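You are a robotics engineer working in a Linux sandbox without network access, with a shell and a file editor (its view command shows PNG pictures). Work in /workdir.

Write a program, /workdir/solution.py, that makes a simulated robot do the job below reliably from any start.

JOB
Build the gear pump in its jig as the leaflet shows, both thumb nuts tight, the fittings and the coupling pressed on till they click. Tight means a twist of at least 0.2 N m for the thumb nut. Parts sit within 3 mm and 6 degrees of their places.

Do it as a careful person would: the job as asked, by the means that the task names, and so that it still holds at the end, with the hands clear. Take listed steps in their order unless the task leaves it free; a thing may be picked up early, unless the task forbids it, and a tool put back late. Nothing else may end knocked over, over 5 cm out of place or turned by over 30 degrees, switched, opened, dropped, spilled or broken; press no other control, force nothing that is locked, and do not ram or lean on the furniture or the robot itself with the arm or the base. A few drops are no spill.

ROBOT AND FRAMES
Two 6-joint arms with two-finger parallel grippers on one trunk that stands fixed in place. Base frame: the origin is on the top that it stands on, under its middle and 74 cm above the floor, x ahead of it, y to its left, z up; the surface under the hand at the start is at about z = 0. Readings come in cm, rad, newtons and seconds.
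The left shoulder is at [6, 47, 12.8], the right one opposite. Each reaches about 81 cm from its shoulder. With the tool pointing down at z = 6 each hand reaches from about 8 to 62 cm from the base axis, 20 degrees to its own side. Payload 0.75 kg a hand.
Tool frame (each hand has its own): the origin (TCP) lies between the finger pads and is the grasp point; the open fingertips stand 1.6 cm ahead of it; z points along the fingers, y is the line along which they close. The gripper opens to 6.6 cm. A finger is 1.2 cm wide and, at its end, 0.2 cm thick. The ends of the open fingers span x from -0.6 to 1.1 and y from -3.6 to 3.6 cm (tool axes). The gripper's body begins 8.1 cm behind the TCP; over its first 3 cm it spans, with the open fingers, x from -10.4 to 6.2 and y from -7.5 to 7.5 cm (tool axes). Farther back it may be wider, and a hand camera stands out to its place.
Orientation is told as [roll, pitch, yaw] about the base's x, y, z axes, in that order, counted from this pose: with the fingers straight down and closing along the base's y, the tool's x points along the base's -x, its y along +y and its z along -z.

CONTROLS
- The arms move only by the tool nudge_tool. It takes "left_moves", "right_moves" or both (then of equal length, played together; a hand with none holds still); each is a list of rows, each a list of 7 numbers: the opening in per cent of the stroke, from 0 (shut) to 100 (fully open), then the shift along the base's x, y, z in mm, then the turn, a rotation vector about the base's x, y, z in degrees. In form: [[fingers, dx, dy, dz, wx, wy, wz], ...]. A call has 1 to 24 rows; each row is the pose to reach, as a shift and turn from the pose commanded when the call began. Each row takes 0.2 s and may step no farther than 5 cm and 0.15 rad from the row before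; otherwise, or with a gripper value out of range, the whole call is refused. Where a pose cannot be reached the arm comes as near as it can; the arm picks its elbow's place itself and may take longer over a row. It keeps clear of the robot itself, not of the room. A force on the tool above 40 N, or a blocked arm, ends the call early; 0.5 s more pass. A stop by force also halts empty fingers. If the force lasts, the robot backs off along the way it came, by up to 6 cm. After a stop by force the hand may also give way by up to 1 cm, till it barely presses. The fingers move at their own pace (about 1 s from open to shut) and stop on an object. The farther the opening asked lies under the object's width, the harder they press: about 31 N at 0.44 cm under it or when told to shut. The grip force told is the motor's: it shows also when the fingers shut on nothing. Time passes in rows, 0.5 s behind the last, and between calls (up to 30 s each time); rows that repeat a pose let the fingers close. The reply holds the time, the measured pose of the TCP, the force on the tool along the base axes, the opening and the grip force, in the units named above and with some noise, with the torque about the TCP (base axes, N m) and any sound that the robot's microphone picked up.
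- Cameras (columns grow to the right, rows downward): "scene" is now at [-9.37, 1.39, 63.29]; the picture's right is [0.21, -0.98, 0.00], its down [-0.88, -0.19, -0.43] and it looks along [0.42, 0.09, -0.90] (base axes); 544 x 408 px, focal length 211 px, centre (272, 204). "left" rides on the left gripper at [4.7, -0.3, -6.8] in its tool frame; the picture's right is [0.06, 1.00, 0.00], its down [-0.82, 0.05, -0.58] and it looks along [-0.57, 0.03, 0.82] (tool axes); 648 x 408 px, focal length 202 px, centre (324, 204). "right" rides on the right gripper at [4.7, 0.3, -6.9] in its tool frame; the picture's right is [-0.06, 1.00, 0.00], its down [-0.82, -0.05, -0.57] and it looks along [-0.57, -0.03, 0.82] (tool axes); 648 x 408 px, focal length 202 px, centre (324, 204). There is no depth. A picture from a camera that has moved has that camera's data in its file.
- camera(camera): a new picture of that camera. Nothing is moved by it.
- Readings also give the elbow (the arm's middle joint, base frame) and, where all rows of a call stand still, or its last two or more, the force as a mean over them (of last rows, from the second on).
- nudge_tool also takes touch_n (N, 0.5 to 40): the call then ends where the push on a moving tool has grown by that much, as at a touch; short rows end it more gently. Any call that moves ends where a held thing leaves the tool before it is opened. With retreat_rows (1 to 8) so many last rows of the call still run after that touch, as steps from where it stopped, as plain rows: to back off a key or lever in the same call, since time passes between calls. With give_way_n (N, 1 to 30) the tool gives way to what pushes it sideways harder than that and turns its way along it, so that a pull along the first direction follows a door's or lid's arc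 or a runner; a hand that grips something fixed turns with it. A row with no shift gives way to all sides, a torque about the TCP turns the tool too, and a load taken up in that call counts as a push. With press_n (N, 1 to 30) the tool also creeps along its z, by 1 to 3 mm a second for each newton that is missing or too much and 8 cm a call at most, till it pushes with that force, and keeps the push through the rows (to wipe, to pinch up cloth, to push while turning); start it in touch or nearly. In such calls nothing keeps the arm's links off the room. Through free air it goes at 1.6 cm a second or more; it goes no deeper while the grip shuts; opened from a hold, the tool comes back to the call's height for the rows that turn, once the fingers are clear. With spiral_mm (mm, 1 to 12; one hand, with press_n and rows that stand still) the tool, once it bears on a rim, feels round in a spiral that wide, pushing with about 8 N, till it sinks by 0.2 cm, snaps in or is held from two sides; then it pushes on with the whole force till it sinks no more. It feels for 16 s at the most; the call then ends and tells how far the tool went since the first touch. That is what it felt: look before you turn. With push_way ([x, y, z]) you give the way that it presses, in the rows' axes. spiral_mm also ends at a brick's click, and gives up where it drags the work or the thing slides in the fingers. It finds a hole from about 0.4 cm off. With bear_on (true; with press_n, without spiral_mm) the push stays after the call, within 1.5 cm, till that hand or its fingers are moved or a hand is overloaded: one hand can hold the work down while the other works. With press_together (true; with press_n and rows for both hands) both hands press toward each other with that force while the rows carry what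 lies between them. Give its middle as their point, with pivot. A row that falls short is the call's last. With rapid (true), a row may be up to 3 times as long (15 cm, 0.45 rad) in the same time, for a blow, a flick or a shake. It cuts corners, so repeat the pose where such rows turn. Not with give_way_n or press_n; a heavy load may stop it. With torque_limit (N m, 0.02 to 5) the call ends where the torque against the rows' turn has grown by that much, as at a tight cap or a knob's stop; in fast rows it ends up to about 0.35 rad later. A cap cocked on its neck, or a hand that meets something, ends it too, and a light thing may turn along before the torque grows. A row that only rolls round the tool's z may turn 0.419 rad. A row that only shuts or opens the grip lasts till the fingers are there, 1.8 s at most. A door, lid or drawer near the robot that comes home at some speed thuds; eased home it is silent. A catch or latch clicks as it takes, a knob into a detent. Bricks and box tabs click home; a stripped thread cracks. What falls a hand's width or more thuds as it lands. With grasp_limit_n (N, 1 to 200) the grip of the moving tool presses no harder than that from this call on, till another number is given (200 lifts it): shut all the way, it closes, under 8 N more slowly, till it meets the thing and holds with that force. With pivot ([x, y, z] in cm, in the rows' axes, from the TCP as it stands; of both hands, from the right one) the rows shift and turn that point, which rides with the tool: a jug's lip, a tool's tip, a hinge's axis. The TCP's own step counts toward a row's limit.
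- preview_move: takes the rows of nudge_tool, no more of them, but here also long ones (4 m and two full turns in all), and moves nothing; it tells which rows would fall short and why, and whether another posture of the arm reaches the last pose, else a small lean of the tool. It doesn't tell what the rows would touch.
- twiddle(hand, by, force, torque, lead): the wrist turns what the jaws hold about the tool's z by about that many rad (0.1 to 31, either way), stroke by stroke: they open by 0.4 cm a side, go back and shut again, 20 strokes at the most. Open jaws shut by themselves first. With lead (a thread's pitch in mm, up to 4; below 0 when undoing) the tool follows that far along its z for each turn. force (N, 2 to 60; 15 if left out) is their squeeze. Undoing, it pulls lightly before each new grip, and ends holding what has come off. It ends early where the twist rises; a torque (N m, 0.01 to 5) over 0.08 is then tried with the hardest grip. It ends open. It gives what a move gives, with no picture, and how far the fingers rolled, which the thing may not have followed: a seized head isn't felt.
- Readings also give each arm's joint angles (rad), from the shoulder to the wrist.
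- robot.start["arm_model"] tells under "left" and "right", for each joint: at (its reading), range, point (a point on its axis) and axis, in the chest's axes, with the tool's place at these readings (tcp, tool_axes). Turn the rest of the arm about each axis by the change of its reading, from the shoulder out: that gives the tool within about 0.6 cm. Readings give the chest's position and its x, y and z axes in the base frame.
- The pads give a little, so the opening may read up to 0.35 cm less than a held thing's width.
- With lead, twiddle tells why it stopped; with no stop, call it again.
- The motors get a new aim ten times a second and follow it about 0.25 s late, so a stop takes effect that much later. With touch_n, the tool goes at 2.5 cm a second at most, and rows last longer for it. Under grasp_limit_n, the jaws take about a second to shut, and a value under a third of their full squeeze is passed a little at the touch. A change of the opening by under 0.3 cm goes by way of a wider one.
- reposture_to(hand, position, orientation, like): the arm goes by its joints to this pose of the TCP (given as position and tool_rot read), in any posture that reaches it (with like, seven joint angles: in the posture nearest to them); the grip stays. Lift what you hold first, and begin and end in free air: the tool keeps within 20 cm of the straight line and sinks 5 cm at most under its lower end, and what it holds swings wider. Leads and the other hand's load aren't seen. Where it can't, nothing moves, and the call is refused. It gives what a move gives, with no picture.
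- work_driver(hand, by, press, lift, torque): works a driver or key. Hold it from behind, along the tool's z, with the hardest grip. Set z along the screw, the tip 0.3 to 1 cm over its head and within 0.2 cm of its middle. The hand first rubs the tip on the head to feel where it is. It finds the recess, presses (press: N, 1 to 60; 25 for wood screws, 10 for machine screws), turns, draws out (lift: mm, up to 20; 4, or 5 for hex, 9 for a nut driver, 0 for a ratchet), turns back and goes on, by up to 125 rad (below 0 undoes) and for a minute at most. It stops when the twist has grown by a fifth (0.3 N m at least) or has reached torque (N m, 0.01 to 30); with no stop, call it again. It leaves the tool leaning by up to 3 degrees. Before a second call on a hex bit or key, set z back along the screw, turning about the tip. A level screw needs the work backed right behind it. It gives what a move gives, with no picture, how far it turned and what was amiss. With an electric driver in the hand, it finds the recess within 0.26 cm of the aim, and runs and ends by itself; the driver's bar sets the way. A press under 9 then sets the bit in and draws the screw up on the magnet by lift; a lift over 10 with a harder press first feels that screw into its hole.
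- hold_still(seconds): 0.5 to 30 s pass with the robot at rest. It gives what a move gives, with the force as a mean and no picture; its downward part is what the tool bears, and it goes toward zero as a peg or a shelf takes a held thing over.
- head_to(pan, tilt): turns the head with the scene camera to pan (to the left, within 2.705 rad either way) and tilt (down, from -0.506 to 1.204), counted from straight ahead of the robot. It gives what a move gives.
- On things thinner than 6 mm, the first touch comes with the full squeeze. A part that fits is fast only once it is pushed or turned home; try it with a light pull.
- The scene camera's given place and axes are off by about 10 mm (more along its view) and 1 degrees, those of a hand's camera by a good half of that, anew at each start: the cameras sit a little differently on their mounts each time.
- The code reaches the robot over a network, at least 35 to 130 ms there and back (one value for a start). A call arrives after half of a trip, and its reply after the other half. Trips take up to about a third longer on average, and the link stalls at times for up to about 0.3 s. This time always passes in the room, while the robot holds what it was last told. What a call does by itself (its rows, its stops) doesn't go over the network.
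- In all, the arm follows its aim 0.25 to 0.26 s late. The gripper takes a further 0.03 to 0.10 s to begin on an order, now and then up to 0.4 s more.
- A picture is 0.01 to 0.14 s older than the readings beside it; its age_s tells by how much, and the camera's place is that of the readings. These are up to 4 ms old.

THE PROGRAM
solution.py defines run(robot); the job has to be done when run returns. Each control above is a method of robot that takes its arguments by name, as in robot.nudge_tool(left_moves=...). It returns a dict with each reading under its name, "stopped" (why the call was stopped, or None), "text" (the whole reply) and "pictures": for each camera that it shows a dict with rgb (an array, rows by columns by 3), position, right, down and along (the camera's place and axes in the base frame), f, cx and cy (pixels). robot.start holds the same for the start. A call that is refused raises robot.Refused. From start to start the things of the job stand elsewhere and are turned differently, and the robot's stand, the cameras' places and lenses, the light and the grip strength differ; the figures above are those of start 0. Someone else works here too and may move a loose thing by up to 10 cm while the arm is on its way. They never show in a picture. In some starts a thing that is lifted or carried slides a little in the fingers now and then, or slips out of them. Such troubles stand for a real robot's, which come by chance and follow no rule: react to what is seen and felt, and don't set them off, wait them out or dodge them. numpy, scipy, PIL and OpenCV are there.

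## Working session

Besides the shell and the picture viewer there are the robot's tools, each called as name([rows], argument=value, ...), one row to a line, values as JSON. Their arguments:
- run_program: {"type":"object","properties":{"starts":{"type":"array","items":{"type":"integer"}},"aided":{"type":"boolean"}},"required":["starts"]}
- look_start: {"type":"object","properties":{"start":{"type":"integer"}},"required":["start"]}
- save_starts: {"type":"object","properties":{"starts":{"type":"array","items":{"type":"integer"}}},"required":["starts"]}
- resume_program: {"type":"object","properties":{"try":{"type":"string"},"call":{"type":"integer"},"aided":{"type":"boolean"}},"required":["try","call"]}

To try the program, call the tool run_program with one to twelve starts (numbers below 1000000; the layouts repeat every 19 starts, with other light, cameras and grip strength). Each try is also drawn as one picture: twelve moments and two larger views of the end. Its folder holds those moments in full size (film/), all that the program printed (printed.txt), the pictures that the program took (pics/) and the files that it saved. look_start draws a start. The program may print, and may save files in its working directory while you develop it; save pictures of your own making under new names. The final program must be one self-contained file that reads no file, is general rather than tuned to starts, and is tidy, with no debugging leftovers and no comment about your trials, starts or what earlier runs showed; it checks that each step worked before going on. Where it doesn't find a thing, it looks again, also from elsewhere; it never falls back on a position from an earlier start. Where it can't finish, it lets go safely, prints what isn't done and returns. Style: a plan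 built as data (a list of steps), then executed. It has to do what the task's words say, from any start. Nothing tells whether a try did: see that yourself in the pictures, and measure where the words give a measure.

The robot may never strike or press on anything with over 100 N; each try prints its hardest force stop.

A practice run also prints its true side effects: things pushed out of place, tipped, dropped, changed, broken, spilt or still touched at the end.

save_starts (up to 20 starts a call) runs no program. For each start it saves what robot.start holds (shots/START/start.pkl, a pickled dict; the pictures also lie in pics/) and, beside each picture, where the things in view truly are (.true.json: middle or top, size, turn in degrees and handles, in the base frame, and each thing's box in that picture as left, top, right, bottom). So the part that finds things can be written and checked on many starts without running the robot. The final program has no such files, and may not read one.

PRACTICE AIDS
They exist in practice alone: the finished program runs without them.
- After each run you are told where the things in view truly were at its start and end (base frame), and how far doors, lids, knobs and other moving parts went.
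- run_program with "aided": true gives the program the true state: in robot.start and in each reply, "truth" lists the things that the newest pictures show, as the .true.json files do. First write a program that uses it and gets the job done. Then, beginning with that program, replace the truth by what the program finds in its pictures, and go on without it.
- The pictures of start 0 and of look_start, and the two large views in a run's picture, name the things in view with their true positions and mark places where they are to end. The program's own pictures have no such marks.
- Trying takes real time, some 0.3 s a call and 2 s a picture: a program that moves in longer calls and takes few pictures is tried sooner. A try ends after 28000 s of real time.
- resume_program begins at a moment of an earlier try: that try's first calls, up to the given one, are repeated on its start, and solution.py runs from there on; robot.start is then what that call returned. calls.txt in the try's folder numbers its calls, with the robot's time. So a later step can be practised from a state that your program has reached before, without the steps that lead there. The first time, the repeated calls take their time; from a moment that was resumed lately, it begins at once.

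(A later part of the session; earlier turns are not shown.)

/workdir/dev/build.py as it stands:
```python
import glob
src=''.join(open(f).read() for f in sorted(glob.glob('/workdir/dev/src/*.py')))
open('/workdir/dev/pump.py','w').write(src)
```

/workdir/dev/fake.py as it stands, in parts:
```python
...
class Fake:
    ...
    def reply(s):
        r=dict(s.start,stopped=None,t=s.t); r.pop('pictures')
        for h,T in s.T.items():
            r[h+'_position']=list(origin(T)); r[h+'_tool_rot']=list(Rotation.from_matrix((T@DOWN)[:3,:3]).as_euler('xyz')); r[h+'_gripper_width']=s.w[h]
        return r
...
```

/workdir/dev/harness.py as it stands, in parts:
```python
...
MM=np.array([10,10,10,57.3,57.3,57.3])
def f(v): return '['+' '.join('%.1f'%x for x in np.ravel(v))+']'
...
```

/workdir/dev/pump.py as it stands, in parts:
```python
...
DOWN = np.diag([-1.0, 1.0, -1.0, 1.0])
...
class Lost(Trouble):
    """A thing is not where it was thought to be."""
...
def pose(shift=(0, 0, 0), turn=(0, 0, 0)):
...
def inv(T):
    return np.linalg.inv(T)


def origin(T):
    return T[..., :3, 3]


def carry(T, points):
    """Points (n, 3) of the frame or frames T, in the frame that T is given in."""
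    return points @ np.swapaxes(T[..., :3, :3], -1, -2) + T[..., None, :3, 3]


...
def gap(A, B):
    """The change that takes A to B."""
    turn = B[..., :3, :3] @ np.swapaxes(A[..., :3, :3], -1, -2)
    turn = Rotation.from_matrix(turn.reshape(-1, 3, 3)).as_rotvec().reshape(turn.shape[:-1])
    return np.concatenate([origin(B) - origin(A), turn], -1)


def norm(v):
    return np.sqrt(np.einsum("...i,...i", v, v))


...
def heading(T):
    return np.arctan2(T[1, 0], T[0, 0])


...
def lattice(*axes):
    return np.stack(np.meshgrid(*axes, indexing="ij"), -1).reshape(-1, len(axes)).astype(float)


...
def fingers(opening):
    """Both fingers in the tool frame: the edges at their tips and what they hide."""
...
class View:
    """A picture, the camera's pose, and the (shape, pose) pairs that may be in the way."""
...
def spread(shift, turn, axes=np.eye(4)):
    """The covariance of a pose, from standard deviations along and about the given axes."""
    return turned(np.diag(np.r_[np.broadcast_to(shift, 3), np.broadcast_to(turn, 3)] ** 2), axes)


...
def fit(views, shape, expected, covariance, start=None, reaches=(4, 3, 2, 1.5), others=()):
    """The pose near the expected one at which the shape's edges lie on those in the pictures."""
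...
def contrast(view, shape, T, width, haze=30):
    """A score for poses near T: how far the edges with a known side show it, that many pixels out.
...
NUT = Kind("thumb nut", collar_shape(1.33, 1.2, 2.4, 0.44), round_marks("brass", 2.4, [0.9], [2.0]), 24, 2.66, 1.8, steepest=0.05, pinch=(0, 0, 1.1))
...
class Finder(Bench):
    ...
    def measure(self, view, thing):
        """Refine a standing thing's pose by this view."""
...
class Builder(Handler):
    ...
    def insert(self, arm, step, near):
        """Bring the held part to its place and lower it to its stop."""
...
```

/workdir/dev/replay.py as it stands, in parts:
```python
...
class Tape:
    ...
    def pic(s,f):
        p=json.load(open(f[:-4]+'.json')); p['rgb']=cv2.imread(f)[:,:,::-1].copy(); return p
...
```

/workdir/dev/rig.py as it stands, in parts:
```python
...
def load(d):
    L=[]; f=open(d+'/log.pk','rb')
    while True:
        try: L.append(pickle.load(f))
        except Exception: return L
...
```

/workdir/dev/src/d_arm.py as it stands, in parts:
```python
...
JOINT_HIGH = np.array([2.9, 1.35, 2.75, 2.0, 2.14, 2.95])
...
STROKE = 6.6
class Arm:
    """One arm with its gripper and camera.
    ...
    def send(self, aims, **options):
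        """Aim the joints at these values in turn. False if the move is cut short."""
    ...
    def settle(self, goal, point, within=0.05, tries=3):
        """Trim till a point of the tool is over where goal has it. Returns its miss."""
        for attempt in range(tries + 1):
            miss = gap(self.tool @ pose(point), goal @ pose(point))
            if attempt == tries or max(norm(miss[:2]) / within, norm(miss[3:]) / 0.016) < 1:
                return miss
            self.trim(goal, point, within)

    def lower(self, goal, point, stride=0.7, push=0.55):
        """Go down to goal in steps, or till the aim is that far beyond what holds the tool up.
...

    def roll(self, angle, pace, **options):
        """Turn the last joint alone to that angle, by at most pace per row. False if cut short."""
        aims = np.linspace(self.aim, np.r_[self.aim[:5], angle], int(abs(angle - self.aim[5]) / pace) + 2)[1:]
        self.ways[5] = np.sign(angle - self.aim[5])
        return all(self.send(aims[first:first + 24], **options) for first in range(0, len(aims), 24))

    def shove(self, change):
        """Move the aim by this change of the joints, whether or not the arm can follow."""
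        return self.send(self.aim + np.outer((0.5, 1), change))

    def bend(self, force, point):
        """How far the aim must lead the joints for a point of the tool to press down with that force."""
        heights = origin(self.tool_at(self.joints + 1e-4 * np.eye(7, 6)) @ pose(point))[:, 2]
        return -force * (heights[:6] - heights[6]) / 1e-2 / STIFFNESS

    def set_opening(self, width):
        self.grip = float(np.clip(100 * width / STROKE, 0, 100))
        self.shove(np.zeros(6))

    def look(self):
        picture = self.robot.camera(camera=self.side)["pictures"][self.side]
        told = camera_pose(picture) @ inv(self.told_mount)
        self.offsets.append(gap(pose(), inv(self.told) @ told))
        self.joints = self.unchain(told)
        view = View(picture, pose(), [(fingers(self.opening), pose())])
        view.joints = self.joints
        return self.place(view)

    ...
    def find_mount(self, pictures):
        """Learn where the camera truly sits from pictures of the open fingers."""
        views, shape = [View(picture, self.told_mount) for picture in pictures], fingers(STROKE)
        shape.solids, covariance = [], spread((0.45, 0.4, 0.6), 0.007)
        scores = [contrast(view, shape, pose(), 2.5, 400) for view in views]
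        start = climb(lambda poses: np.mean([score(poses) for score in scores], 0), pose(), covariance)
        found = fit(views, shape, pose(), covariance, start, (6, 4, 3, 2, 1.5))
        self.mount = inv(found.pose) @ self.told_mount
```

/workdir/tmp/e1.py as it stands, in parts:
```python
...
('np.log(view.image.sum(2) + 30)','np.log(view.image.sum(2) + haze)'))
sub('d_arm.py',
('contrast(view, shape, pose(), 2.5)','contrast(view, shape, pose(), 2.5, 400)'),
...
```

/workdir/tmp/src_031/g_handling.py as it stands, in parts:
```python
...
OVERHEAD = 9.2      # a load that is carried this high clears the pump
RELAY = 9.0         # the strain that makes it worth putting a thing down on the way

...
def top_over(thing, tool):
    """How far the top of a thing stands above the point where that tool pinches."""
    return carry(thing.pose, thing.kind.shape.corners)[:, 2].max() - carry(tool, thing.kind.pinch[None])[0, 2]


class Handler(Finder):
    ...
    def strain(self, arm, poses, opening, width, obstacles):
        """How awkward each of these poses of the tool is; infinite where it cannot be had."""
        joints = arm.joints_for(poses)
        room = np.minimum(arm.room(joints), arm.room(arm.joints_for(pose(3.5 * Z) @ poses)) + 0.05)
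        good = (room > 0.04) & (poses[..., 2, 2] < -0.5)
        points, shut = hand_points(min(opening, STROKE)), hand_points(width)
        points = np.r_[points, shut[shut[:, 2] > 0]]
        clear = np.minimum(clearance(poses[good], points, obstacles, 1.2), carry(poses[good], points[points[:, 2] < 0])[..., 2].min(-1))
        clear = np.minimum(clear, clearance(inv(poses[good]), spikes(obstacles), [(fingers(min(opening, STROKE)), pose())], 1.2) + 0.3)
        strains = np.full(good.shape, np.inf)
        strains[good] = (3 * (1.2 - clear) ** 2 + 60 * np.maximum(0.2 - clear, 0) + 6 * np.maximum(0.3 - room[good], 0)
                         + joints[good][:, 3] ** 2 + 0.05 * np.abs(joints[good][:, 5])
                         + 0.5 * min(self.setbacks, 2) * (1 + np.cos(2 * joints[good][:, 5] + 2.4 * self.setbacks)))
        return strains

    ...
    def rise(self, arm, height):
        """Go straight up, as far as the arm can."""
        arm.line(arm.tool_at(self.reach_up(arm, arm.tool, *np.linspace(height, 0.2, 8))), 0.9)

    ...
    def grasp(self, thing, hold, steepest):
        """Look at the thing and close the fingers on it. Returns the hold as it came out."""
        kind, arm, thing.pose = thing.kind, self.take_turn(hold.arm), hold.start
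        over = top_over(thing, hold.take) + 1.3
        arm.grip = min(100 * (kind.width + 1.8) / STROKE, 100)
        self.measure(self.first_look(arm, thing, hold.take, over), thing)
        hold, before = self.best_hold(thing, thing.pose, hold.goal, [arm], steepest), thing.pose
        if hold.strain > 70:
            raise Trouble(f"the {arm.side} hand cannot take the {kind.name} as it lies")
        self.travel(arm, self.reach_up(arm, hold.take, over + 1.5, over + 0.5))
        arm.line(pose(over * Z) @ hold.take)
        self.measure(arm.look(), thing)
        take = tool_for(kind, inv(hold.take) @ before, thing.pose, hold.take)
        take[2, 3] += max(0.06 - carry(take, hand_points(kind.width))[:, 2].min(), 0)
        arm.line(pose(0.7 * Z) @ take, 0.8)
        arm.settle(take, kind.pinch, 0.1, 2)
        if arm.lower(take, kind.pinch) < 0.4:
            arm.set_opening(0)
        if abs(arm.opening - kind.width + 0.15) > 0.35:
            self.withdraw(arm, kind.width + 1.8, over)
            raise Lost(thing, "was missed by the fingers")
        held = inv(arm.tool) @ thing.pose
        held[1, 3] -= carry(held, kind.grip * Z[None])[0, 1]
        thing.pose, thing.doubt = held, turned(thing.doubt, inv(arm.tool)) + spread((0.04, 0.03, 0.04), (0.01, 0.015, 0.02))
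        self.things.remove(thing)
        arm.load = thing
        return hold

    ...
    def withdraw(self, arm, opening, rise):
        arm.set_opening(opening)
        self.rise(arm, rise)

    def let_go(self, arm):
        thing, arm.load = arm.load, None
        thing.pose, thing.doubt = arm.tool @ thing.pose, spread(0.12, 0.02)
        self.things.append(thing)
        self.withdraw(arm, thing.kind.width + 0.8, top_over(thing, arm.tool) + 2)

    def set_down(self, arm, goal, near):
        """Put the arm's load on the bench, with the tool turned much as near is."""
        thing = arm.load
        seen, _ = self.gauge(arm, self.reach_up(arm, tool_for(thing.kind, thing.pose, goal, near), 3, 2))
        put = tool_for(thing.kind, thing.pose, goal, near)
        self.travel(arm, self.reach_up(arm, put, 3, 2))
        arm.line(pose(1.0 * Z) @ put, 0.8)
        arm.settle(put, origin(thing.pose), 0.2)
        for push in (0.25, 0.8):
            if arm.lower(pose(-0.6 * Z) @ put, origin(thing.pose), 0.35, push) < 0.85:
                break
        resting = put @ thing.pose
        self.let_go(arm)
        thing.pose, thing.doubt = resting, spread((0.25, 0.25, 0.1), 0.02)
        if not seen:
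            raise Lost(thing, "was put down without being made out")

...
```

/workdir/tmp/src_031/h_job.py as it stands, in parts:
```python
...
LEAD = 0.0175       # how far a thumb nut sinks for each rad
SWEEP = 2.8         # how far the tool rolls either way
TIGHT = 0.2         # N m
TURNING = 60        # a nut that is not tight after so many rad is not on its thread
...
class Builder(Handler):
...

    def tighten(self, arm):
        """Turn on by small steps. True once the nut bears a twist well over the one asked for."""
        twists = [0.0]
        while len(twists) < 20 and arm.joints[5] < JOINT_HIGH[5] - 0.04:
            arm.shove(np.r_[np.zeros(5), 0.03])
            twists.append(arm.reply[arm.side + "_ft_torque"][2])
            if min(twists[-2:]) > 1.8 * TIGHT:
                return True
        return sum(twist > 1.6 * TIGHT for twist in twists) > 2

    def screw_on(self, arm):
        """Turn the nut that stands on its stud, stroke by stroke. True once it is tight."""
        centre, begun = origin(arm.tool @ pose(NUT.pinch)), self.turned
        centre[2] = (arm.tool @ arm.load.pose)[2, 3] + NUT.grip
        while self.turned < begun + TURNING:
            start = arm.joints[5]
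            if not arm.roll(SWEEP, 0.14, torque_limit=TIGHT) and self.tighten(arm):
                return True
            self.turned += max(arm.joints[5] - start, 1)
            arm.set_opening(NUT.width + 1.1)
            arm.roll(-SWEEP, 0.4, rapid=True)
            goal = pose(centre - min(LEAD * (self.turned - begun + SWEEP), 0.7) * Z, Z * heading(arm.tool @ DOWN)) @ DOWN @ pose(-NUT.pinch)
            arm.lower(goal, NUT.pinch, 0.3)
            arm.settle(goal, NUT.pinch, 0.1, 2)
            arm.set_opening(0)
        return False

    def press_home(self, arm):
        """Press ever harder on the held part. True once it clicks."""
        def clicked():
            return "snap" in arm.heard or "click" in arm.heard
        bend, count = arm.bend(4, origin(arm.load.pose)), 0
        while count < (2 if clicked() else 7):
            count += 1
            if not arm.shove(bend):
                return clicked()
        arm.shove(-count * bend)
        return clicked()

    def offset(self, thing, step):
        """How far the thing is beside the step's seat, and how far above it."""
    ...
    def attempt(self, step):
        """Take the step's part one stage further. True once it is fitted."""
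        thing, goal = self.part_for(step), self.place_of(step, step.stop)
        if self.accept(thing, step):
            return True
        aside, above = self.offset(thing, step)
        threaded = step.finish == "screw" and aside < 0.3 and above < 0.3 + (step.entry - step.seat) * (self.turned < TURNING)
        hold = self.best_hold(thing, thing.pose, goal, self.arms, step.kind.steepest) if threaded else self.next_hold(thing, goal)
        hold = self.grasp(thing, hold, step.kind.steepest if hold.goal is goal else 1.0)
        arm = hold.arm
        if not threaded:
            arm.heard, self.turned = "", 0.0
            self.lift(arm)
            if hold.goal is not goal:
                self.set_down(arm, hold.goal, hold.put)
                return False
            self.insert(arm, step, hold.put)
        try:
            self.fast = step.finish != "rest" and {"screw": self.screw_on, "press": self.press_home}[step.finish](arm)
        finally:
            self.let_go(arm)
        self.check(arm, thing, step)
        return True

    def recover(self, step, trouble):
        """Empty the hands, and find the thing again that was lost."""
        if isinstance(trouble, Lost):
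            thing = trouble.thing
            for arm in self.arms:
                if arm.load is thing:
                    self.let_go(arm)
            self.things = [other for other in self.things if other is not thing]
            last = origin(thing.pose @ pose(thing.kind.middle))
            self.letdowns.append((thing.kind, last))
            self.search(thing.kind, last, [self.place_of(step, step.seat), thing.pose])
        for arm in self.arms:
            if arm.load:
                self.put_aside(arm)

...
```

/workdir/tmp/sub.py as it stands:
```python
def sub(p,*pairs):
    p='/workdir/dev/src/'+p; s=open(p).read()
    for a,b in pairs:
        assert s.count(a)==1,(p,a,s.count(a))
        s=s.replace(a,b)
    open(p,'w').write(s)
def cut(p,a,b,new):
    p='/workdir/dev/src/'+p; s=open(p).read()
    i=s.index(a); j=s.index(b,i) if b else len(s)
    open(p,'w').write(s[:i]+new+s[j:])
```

View /workdir/tmp/a.png

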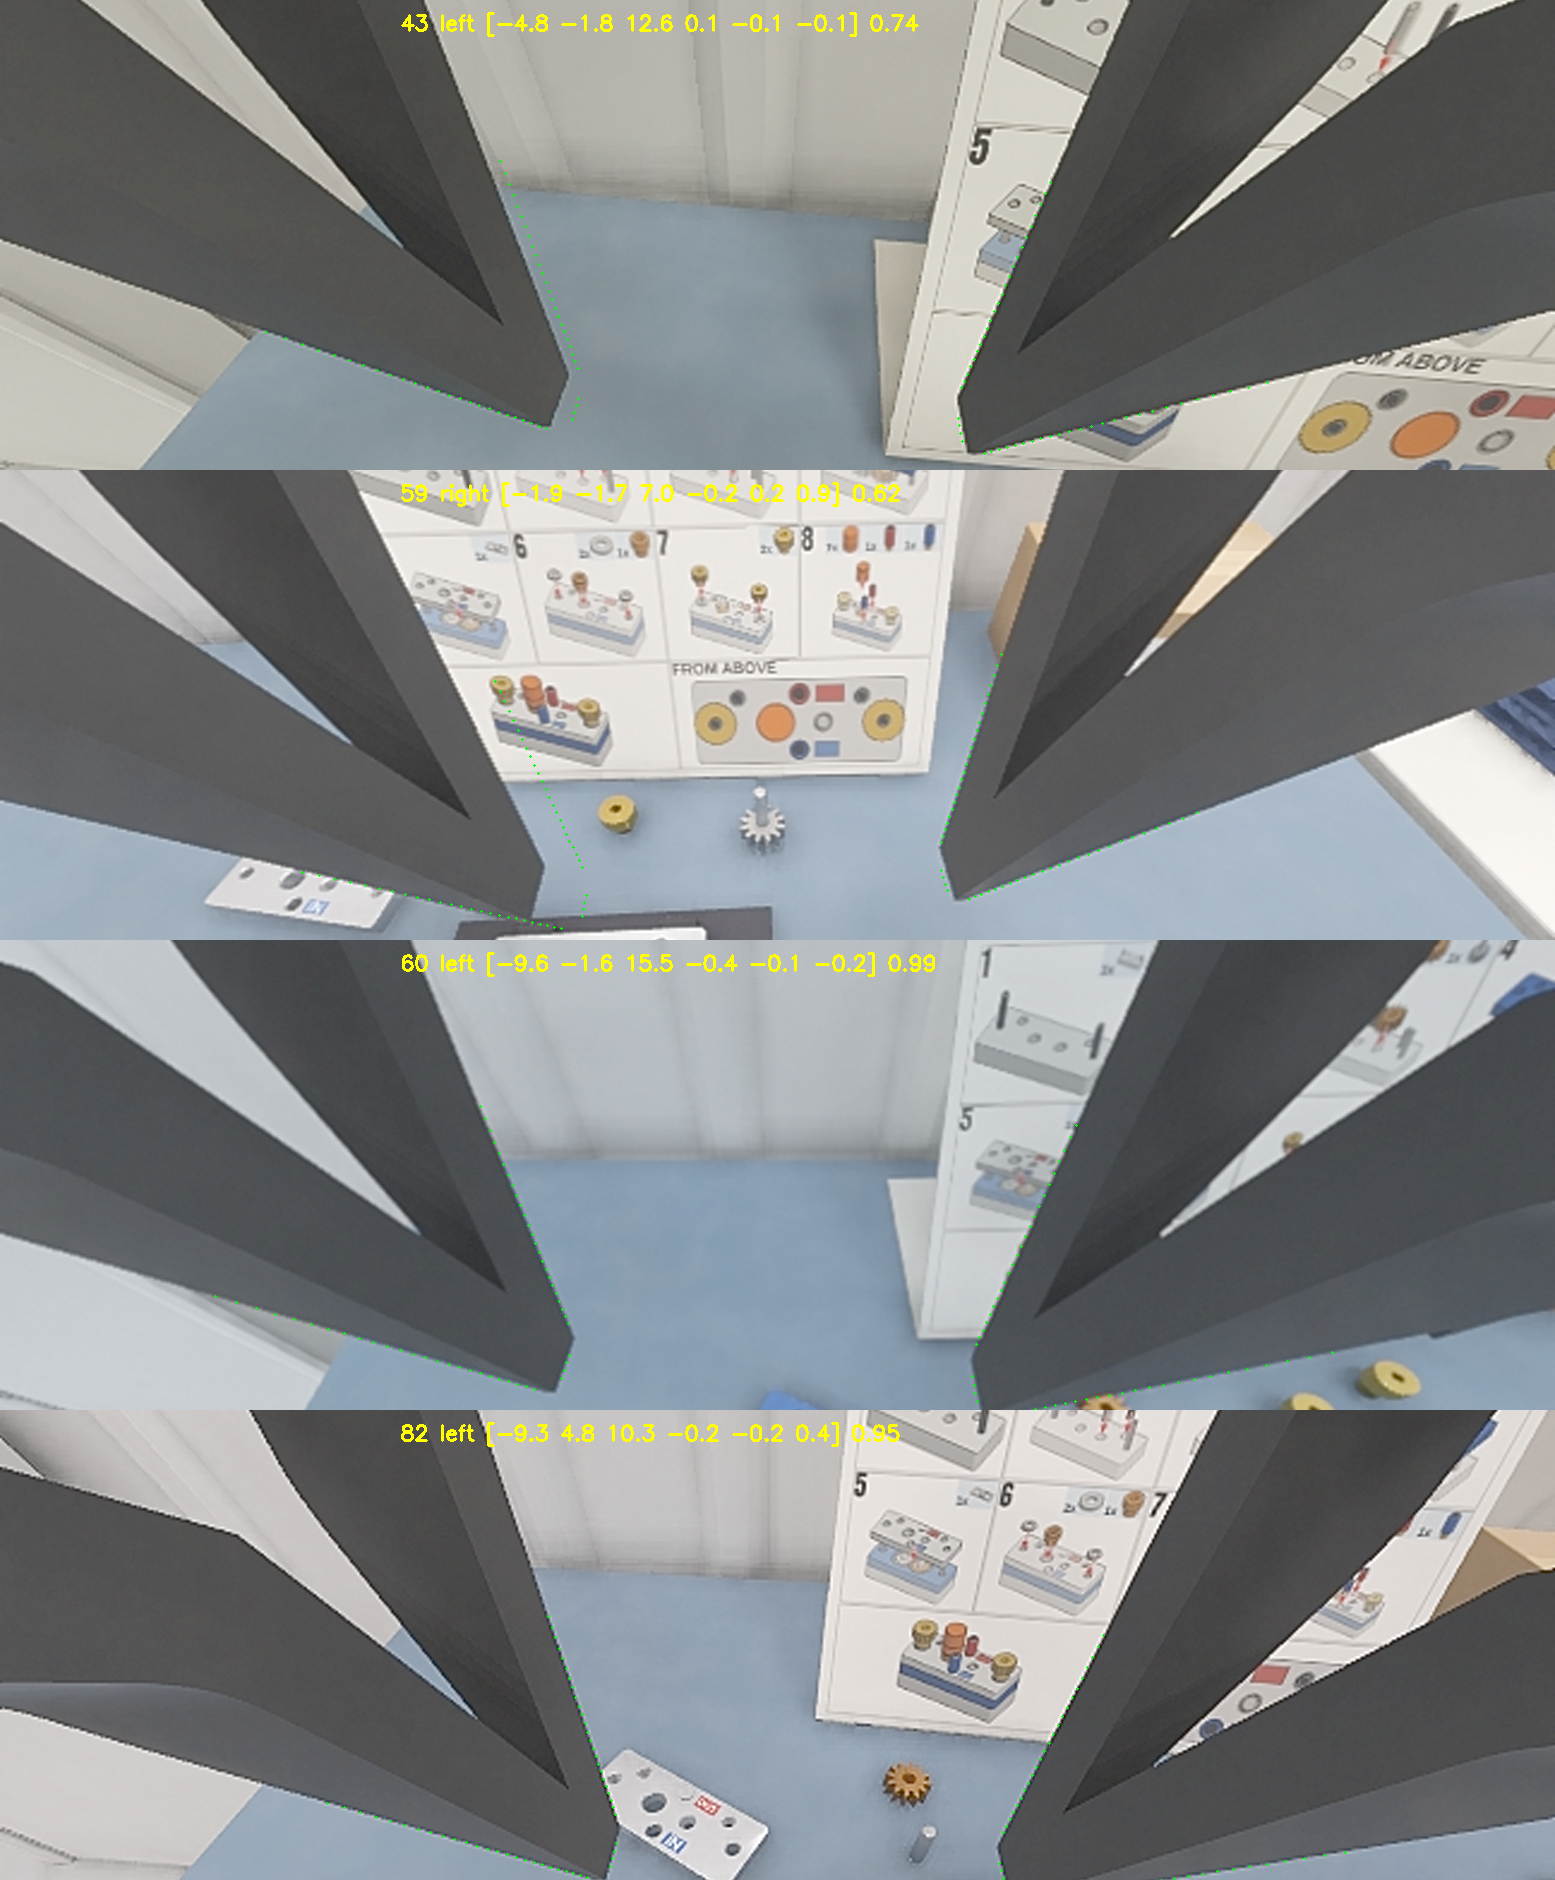

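```bash
cd /workdir; cat > tmp/e2.py <<'E'
from sub import *
cut('d_arm.py','''        shape.solids, covariance = [], spread((0.45''','''        self.mount = inv(found.pose)''',
'''        shape.solids, across = [], np.arange(-1.4, 1.41, 0.1)
        poses = pose(lattice(across, across, np.arange(-2.6, 2.61, 0.2)) @ self.told_mount[:3, :3].T)
        for width, count in ((6, 300), (2.5, 1)):
            poses = poses[np.argsort(-sum(contrast(view, shape, pose(), width, 400)(poses) for view in views))[:count]]
        found = fit(views, shape, pose(), spread((0.5, 0.5, 0.9), 0.007, self.told_mount), poses[0], (6, 4, 3, 2, 1.5))
''')
E
cd tmp && ../py e2.py && cd .. && ./py dev/build.py && cat > tmp/m1.py <<'E'
import sys,glob; sys.path.insert(0,'/workdir/dev')
from replay import *
import pump
def mount(a,pics):
    t=time.time(); a.find_mount(pics); r=fit([View(p,a.mount) for p in pics],fingers(STROKE),pose(),spread(1e-4,1e-5))
    return f(gap(pose(),inv(a.told_mount)@a.mount)*MM)+' sup %.2f %.1fs'%(r.support,time.time()-t),r.support
for d in sorted(glob.glob('/workdir/shots/*/start.pkl'),key=lambda d:int(d.split('/')[-2])):
    no=int(d.split('/')[-2])
    class R: start=pickle.load(open(d,'rb'))
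    for side in('left','right'):
        a=Arm(R,side); m=[mount(a,[a.lens])]
        fs=sorted(glob.glob(f'/workdir/runs/031_start{no}/pics/*{side}.png'),key=lambda f:int(os.path.basename(f).split('_')[0]))[1:8]
        if fs: m.append(mount(a,[a.lens]+[Tape.pic(None,x) for x in fs]))
        if fs or m[0][1]<0.95 or no in (43,59,60): print(no,side,*[x[0] for x in m],flush=True)
E
./py tmp/m1.py
```

```text
0 right [1.2 1.2 -9.2 0.1 -0.1 -0.4] sup 0.93 0.6s
3 right [3.7 -3.2 0.6 0.3 -0.1 -0.1] sup 0.94 0.7s
5 right [-1.1 2.5 -14.6 -0.3 -0.1 0.0] sup 0.93 0.7s
6 right [-6.1 -0.9 0.7 0.1 0.0 -0.0] sup 0.92 0.5s
12 left [0.0 2.2 9.9 0.2 0.1 -0.5] sup 0.92 0.7s
15 right [4.4 4.5 5.1 0.1 0.2 -0.7] sup 0.94 0.7s
17 right [0.3 0.2 -1.3 0.1 0.2 -0.3] sup 0.93 0.5s
43 left [-3.5 -4.4 16.4 -0.1 0.1 -0.5] sup 0.95 0.8s
43 right [0.2 6.7 6.2 -0.0 -0.1 -0.1] sup 0.96 0.7s
47 right [2.1 -5.3 -0.5 -0.2 -0.2 0.0] sup 0.94 0.6s
50 right [-0.2 2.8 8.5 0.2 -0.1 0.4] sup 0.90 0.8s
55 right [0.0 -3.2 1.2 0.3 -0.1 0.3] sup 0.93 0.5s
56 right [-4.5 -1.1 1.3 -0.0 0.0 0.1] sup 0.95 0.5s
59 left [-5.9 -3.8 14.5 -0.2 0.1 -0.3] sup 1.00 0.5s
59 right [-5.3 -5.6 16.9 -0.2 0.1 -0.3] sup 0.99 0.5s
60 left [-2.2 -1.2 18.2 -0.1 0.4 0.1] sup 1.00 0.5s
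60 right [4.2 -3.2 1.1 0.2 -0.3 -0.2] sup 0.99 0.6s
61 right [0.5 3.3 -1.7 -0.1 -0.0 -0.2] sup 0.91 0.5s
74 left [-0.3 2.8 -2.8 -0.2 0.0 0.1] sup 0.92 0.5s
75 right [0.3 3.9 0.8 -0.1 0.0 0.2] sup 0.94 0.6s
80 left [-4.1 -0.8 3.5 -0.1 0.2 -0.4] sup 0.99 0.6s [-4.5 -1.1 3.8 -0.2 0.5 -0.4] sup 0.96 4.6s
80 right [0.7 -1.8 5.6 -0.5 0.2 -0.3] sup 0.91 0.6s [0.6 -2.1 5.9 -0.7 0.2 -0.3] sup 0.96 5.8s
81 left [1.4 1.9 2.4 -0.0 0.2 -0.0] sup 0.99 0.8s [1.0 1.8 2.8 0.0 0.4 -0.0] sup 0.97 5.6s
81 right [1.6 -2.8 7.6 0.3 -0.1 0.0] sup 0.98 0.6s [1.8 -3.0 8.0 0.3 -0.2 0.0] sup 0.96 4.5s
82 left [4.3 1.9 14.0 -0.2 -0.1 0.4] sup 0.95 0.6s [4.1 1.6 14.3 -0.4 -0.0 0.4] sup 0.95 4.9s
82 right [3.4 2.5 -10.3 0.2 0.2 0.4] sup 0.92 0.8s [3.3 2.6 -10.1 0.3 0.3 0.4] sup 0.95 5.1s
83 left [0.0 1.3 13.8 0.2 0.2 0.2] sup 0.99 0.8s [-0.2 1.2 14.0 0.3 0.3 0.2] sup 0.96 5.4s
83 right [-1.6 -4.3 5.8 0.7 -0.1 -0.3] sup 0.99 0.5s [-1.4 -4.1 6.0 1.0 -0.2 -0.2] sup 0.98 5.0s
84 left [-2.1 -3.4 -12.0 0.1 0.2 0.1] sup 0.99 0.6s [-2.4 -3.5 -11.9 0.0 0.3 0.1] sup 0.97 5.3s
84 right [-0.2 -3.6 -4.5 -0.1 -0.3 0.2] sup 1.00 0.8s [0.4 -3.8 -4.5 -0.2 -0.6 0.2] sup 0.98 6.2s
85 left [-0.5 3.3 -2.7 0.1 -0.1 -0.1] sup 1.00 0.8s [-0.4 3.3 -2.5 0.2 -0.1 -0.1] sup 0.97 7.4s
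85 right [7.2 -4.0 -8.2 0.0 0.0 0.0] sup 0.93 0.9s [7.2 -4.1 -7.9 0.1 0.0 0.0] sup 0.96 7.3s
86 left [-7.0 -0.3 -4.0 0.1 0.0 -0.5] sup 0.98 0.7s [-7.1 -0.4 -3.7 0.1 0.1 -0.6] sup 0.97 6.7s
86 right [-0.1 -1.6 15.0 0.4 -0.2 0.7] sup 0.97 0.8s [0.0 -1.6 15.3 0.6 -0.3 0.7] sup 0.95 6.4s
87 left [-0.7 0.3 0.2 0.1 0.1 0.4] sup 1.00 0.8s [-0.8 0.3 0.3 0.2 0.1 0.4] sup 0.98 6.1s
87 right [5.5 0.2 -1.3 0.1 -0.1 -0.1] sup 0.99 1.3s [5.6 0.1 -1.1 0.2 -0.1 -0.1] sup 0.93 6.7s
88 left [-2.8 -0.2 -1.1 0.0 -0.1 -0.0] sup 1.00 1.1s [-2.9 -0.3 -1.0 0.1 -0.1 -0.1] sup 0.97 7.4s
88 right [2.7 -0.4 0.1 0.2 -0.3 -0.0] sup 1.00 0.8s [3.2 -0.5 0.5 0.3 -0.6 -0.1] sup 0.95 7.0s
89 left [3.8 -2.4 4.7 -0.2 0.4 0.0] sup 1.00 0.8s [2.9 -2.5 5.1 -0.1 0.9 0.1] sup 0.97 6.4s
89 right [-1.3 -1.7 -3.4 -0.1 -0.1 0.4] sup 0.99 0.8s [-1.6 -1.7 -3.2 -0.0 0.0 0.4] sup 0.93 6.7s
```

```bash
cd /workdir; cat > tmp/e3.py <<'E'
from sub import *
sub('d_arm.py',
('''        found = fit(views, shape, pose(), spread((0.5, 0.5, 0.9), 0.007, self.told_mount), poses[0], (6, 4, 3, 2, 1.5))
''','''        covariance = spread((0.5, 0.5, 0.9), 0.007, self.told_mount) / len(views)
        found = fit(views, shape, pose(), covariance, poses[0], (6, 4, 3, 2, 1.5))
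'''))
cut('d_arm.py','''    def roll(self''','''    def shove(self''',
'''    def roll(self, angle, pace, **options):
        """Turn the last joint alone to that angle, by at most pace per row. False if cut short.

        A stop takes the lead off all joints, so it is given back lest the arm sag.
        """
        others, ways = self.aim[:5], np.r_[self.ways[:5], np.sign(angle - self.aim[5])]
        aims = np.linspace(self.aim, np.r_[others, angle], int(abs(angle - self.aim[5]) / pace) + 2)[1:]
        whole = all(self.send(aims[first:first + 24], **options) for first in range(0, len(aims), 24))
        if not whole:
            self.shove(np.r_[others - self.aim[:5], 0])
        self.ways = ways
        return whole

''')
sub('g_handling.py',
('''        strains = np.full(good.shape, np.inf)
''','''        berth = norm((carry(poses[good], SLIDES) - arm.shoulder)[..., :2]).min(-1)
        strains = np.full(good.shape, np.inf)
'''),
('''                         + joints[good][:, 3] ** 2 + 0.05''','''                         + 2 * np.maximum(12 - berth, 0) ** 2 + joints[good][:, 3] ** 2 + 0.05'''),
('''RELAY = 9.0 ''','''SLIDES = lattice((-3.2, 3.2), (-7.5, 7.5), [-8.1])     # the robot keeps these corners of the gripper far from its shoulder
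RELAY = 9.0 '''))
cut('g_handling.py','''    def let_go(self''','''    def set_down(self''',
'''    def unload(self, arm):
        """Count the arm's load as standing where it is."""
        thing, arm.load = arm.load, None
        thing.pose, thing.doubt = arm.tool @ thing.pose, spread(0.12, 0.02)
        self.things.append(thing)
        return thing

    def let_go(self, arm, thing):
        if arm.load:
            self.unload(arm)
        self.withdraw(arm, thing.kind.width + 0.8, top_over(thing, arm.tool) + 2)

''')
sub('g_handling.py',('''        self.let_go(arm)
''','''        self.let_go(arm, thing)
'''),
('''        if abs(arm.opening - kind.width + 0.15) > 0.35:''','''        if not arm.grips(kind):'''))
sub('d_arm.py',('''    def look(self):''','''    def grips(self, kind):
        return abs(self.opening - kind.width + 0.15) < 0.35

    def look(self):'''))
cut('h_job.py','''    def tighten(self''','''    def press_home(self''',
'''    def tighten(self, arm):
        """Turn on by small steps. True once the nut has borne a twist well over the one asked for."""
        twists = []
        while len(twists) < 16 and arm.joints[5] < JOINT_HIGH[5] - 0.04 and arm.grips(NUT):
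            arm.shove(np.r_[np.zeros(5), 0.03])
            twists.append(arm.reply[arm.side + "_ft_torque"][2])
            if sum(twist > 1.55 * TIGHT for twist in twists) > 2:
                return True
        return False

    def regrip(self, arm, nut):
        """Open the hand, roll it back and shut it squarely on the nut again."""
        def astride():
            return pose(origin(nut.pose) + NUT.grip * Z, Z * heading(arm.tool @ DOWN)) @ DOWN @ pose(-NUT.pinch)
        arm.set_opening(NUT.width + 1.1)
        miss = gap(astride(), arm.tool)
        if miss[2] < -0.7 or norm(miss[:2]) > 0.4:
            self.rise(arm, 1.6 - miss[2])
        arm.roll(-SWEEP, 0.4, rapid=True)
        nut.pose, nut.doubt = pose(origin(nut.pose)), spread((0.15, 0.15, 0.05), 0.005)
        self.measure(arm.look(), nut)
        arm.settle(astride(), NUT.pinch, 0.2, 2)
        if arm.lower(pose(0.1 * Z) @ astride(), NUT.pinch, 0.5) < 0.5:
            arm.settle(astride(), NUT.pinch, 0.1, 2)
            arm.set_opening(0)
        if not arm.grips(NUT):
            raise Lost(nut, "was missed by the fingers")

    def screw_on(self, arm, step):
        """Turn the nut that stands on its stud, stroke by stroke. True once it is tight."""
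        nut, limit, stiff = self.unload(arm), self.turned + TURNING, False
        while self.turned < limit:
            start, press = arm.joints[5], arm.bend(4, NUT.pinch) * (self.turned < 1)
            if press.any():
                arm.shove(press)
            tight = not arm.roll(SWEEP, 0.14, torque_limit=TIGHT) and self.tighten(arm)
            turn = max(arm.joints[5] - start, 1)
            self.turned += turn
            nut.pose[2, 3] = max(nut.pose[2, 3] - LEAD * turn, step.seat)
            if tight and (stiff or self.turned > 0.6 * (step.entry - step.seat) / LEAD):
                return True
            if press.any():
                arm.shove(-press)
            stiff = tight
            self.regrip(arm, nut)
        return False

''')
sub('h_job.py',
('''        threaded = step.finish == "screw" and aside < 0.3 and above < 0.3 + (step.entry - step.seat) * (self.turned < TURNING)
''','''        threaded = step.finish == "screw" and aside < 1 and above < 0.35 + 0.9 * (self.turned < TURNING)
'''),
('''            self.fast = step.finish != "rest" and {"screw": self.screw_on, "press": self.press_home}[step.finish](arm)
        finally:
            self.let_go(arm)
''','''            self.fast = self.screw_on(arm, step) if step.finish == "screw" else step.finish == "press" and self.press_home(arm)
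        finally:
            self.let_go(arm, thing)
'''),
('''                if arm.load is thing:
                    self.let_go(arm)''','''                if arm.load is thing:
                    self.let_go(arm, thing)'''),
('''                    self.let_go(arm)
                self.park''','''                    self.let_go(arm, arm.load)
                self.park'''))
E
cd tmp && ../py e3.py && cd .. && ./py dev/build.py; ls runs/035_start88 runs/035_start88/ck; ls runs/035_start88/pics | grep png | tail -40 | tr '\n' ' '
```

```text
runs/035_start88:
calls.txt
ck
dbg.txt
film
film.png
fits
gauge
insp
log.pk
pics
printed.txt
solution.py

runs/035_start88/ck:
105.pk
149.pk
186.pk
219.pk
327.pk
413.pk
458.pk
65.pk
300_right.png 304_right.png 307_right.png 312_right.png 315_right.png 320_right.png 324_right.png 329_right.png 332_right.png 339_right.png 342_right.png 345_right.png 368_right.png 371_right.png 374_right.png 380_right.png 383_right.png 385_right.png 388_right.png 391_right.png 400_right.png 403_right.png 410_right.png 413_right.png 419_right.png 423_right.png 429_right.png 432_right.png 438_right.png 442_right.png 448_right.png 451_right.png 463_left.png 465_left.png 467_left.png 471_right.png 474_right.png 480_right.png 502_right.png 506_scene.png 
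```

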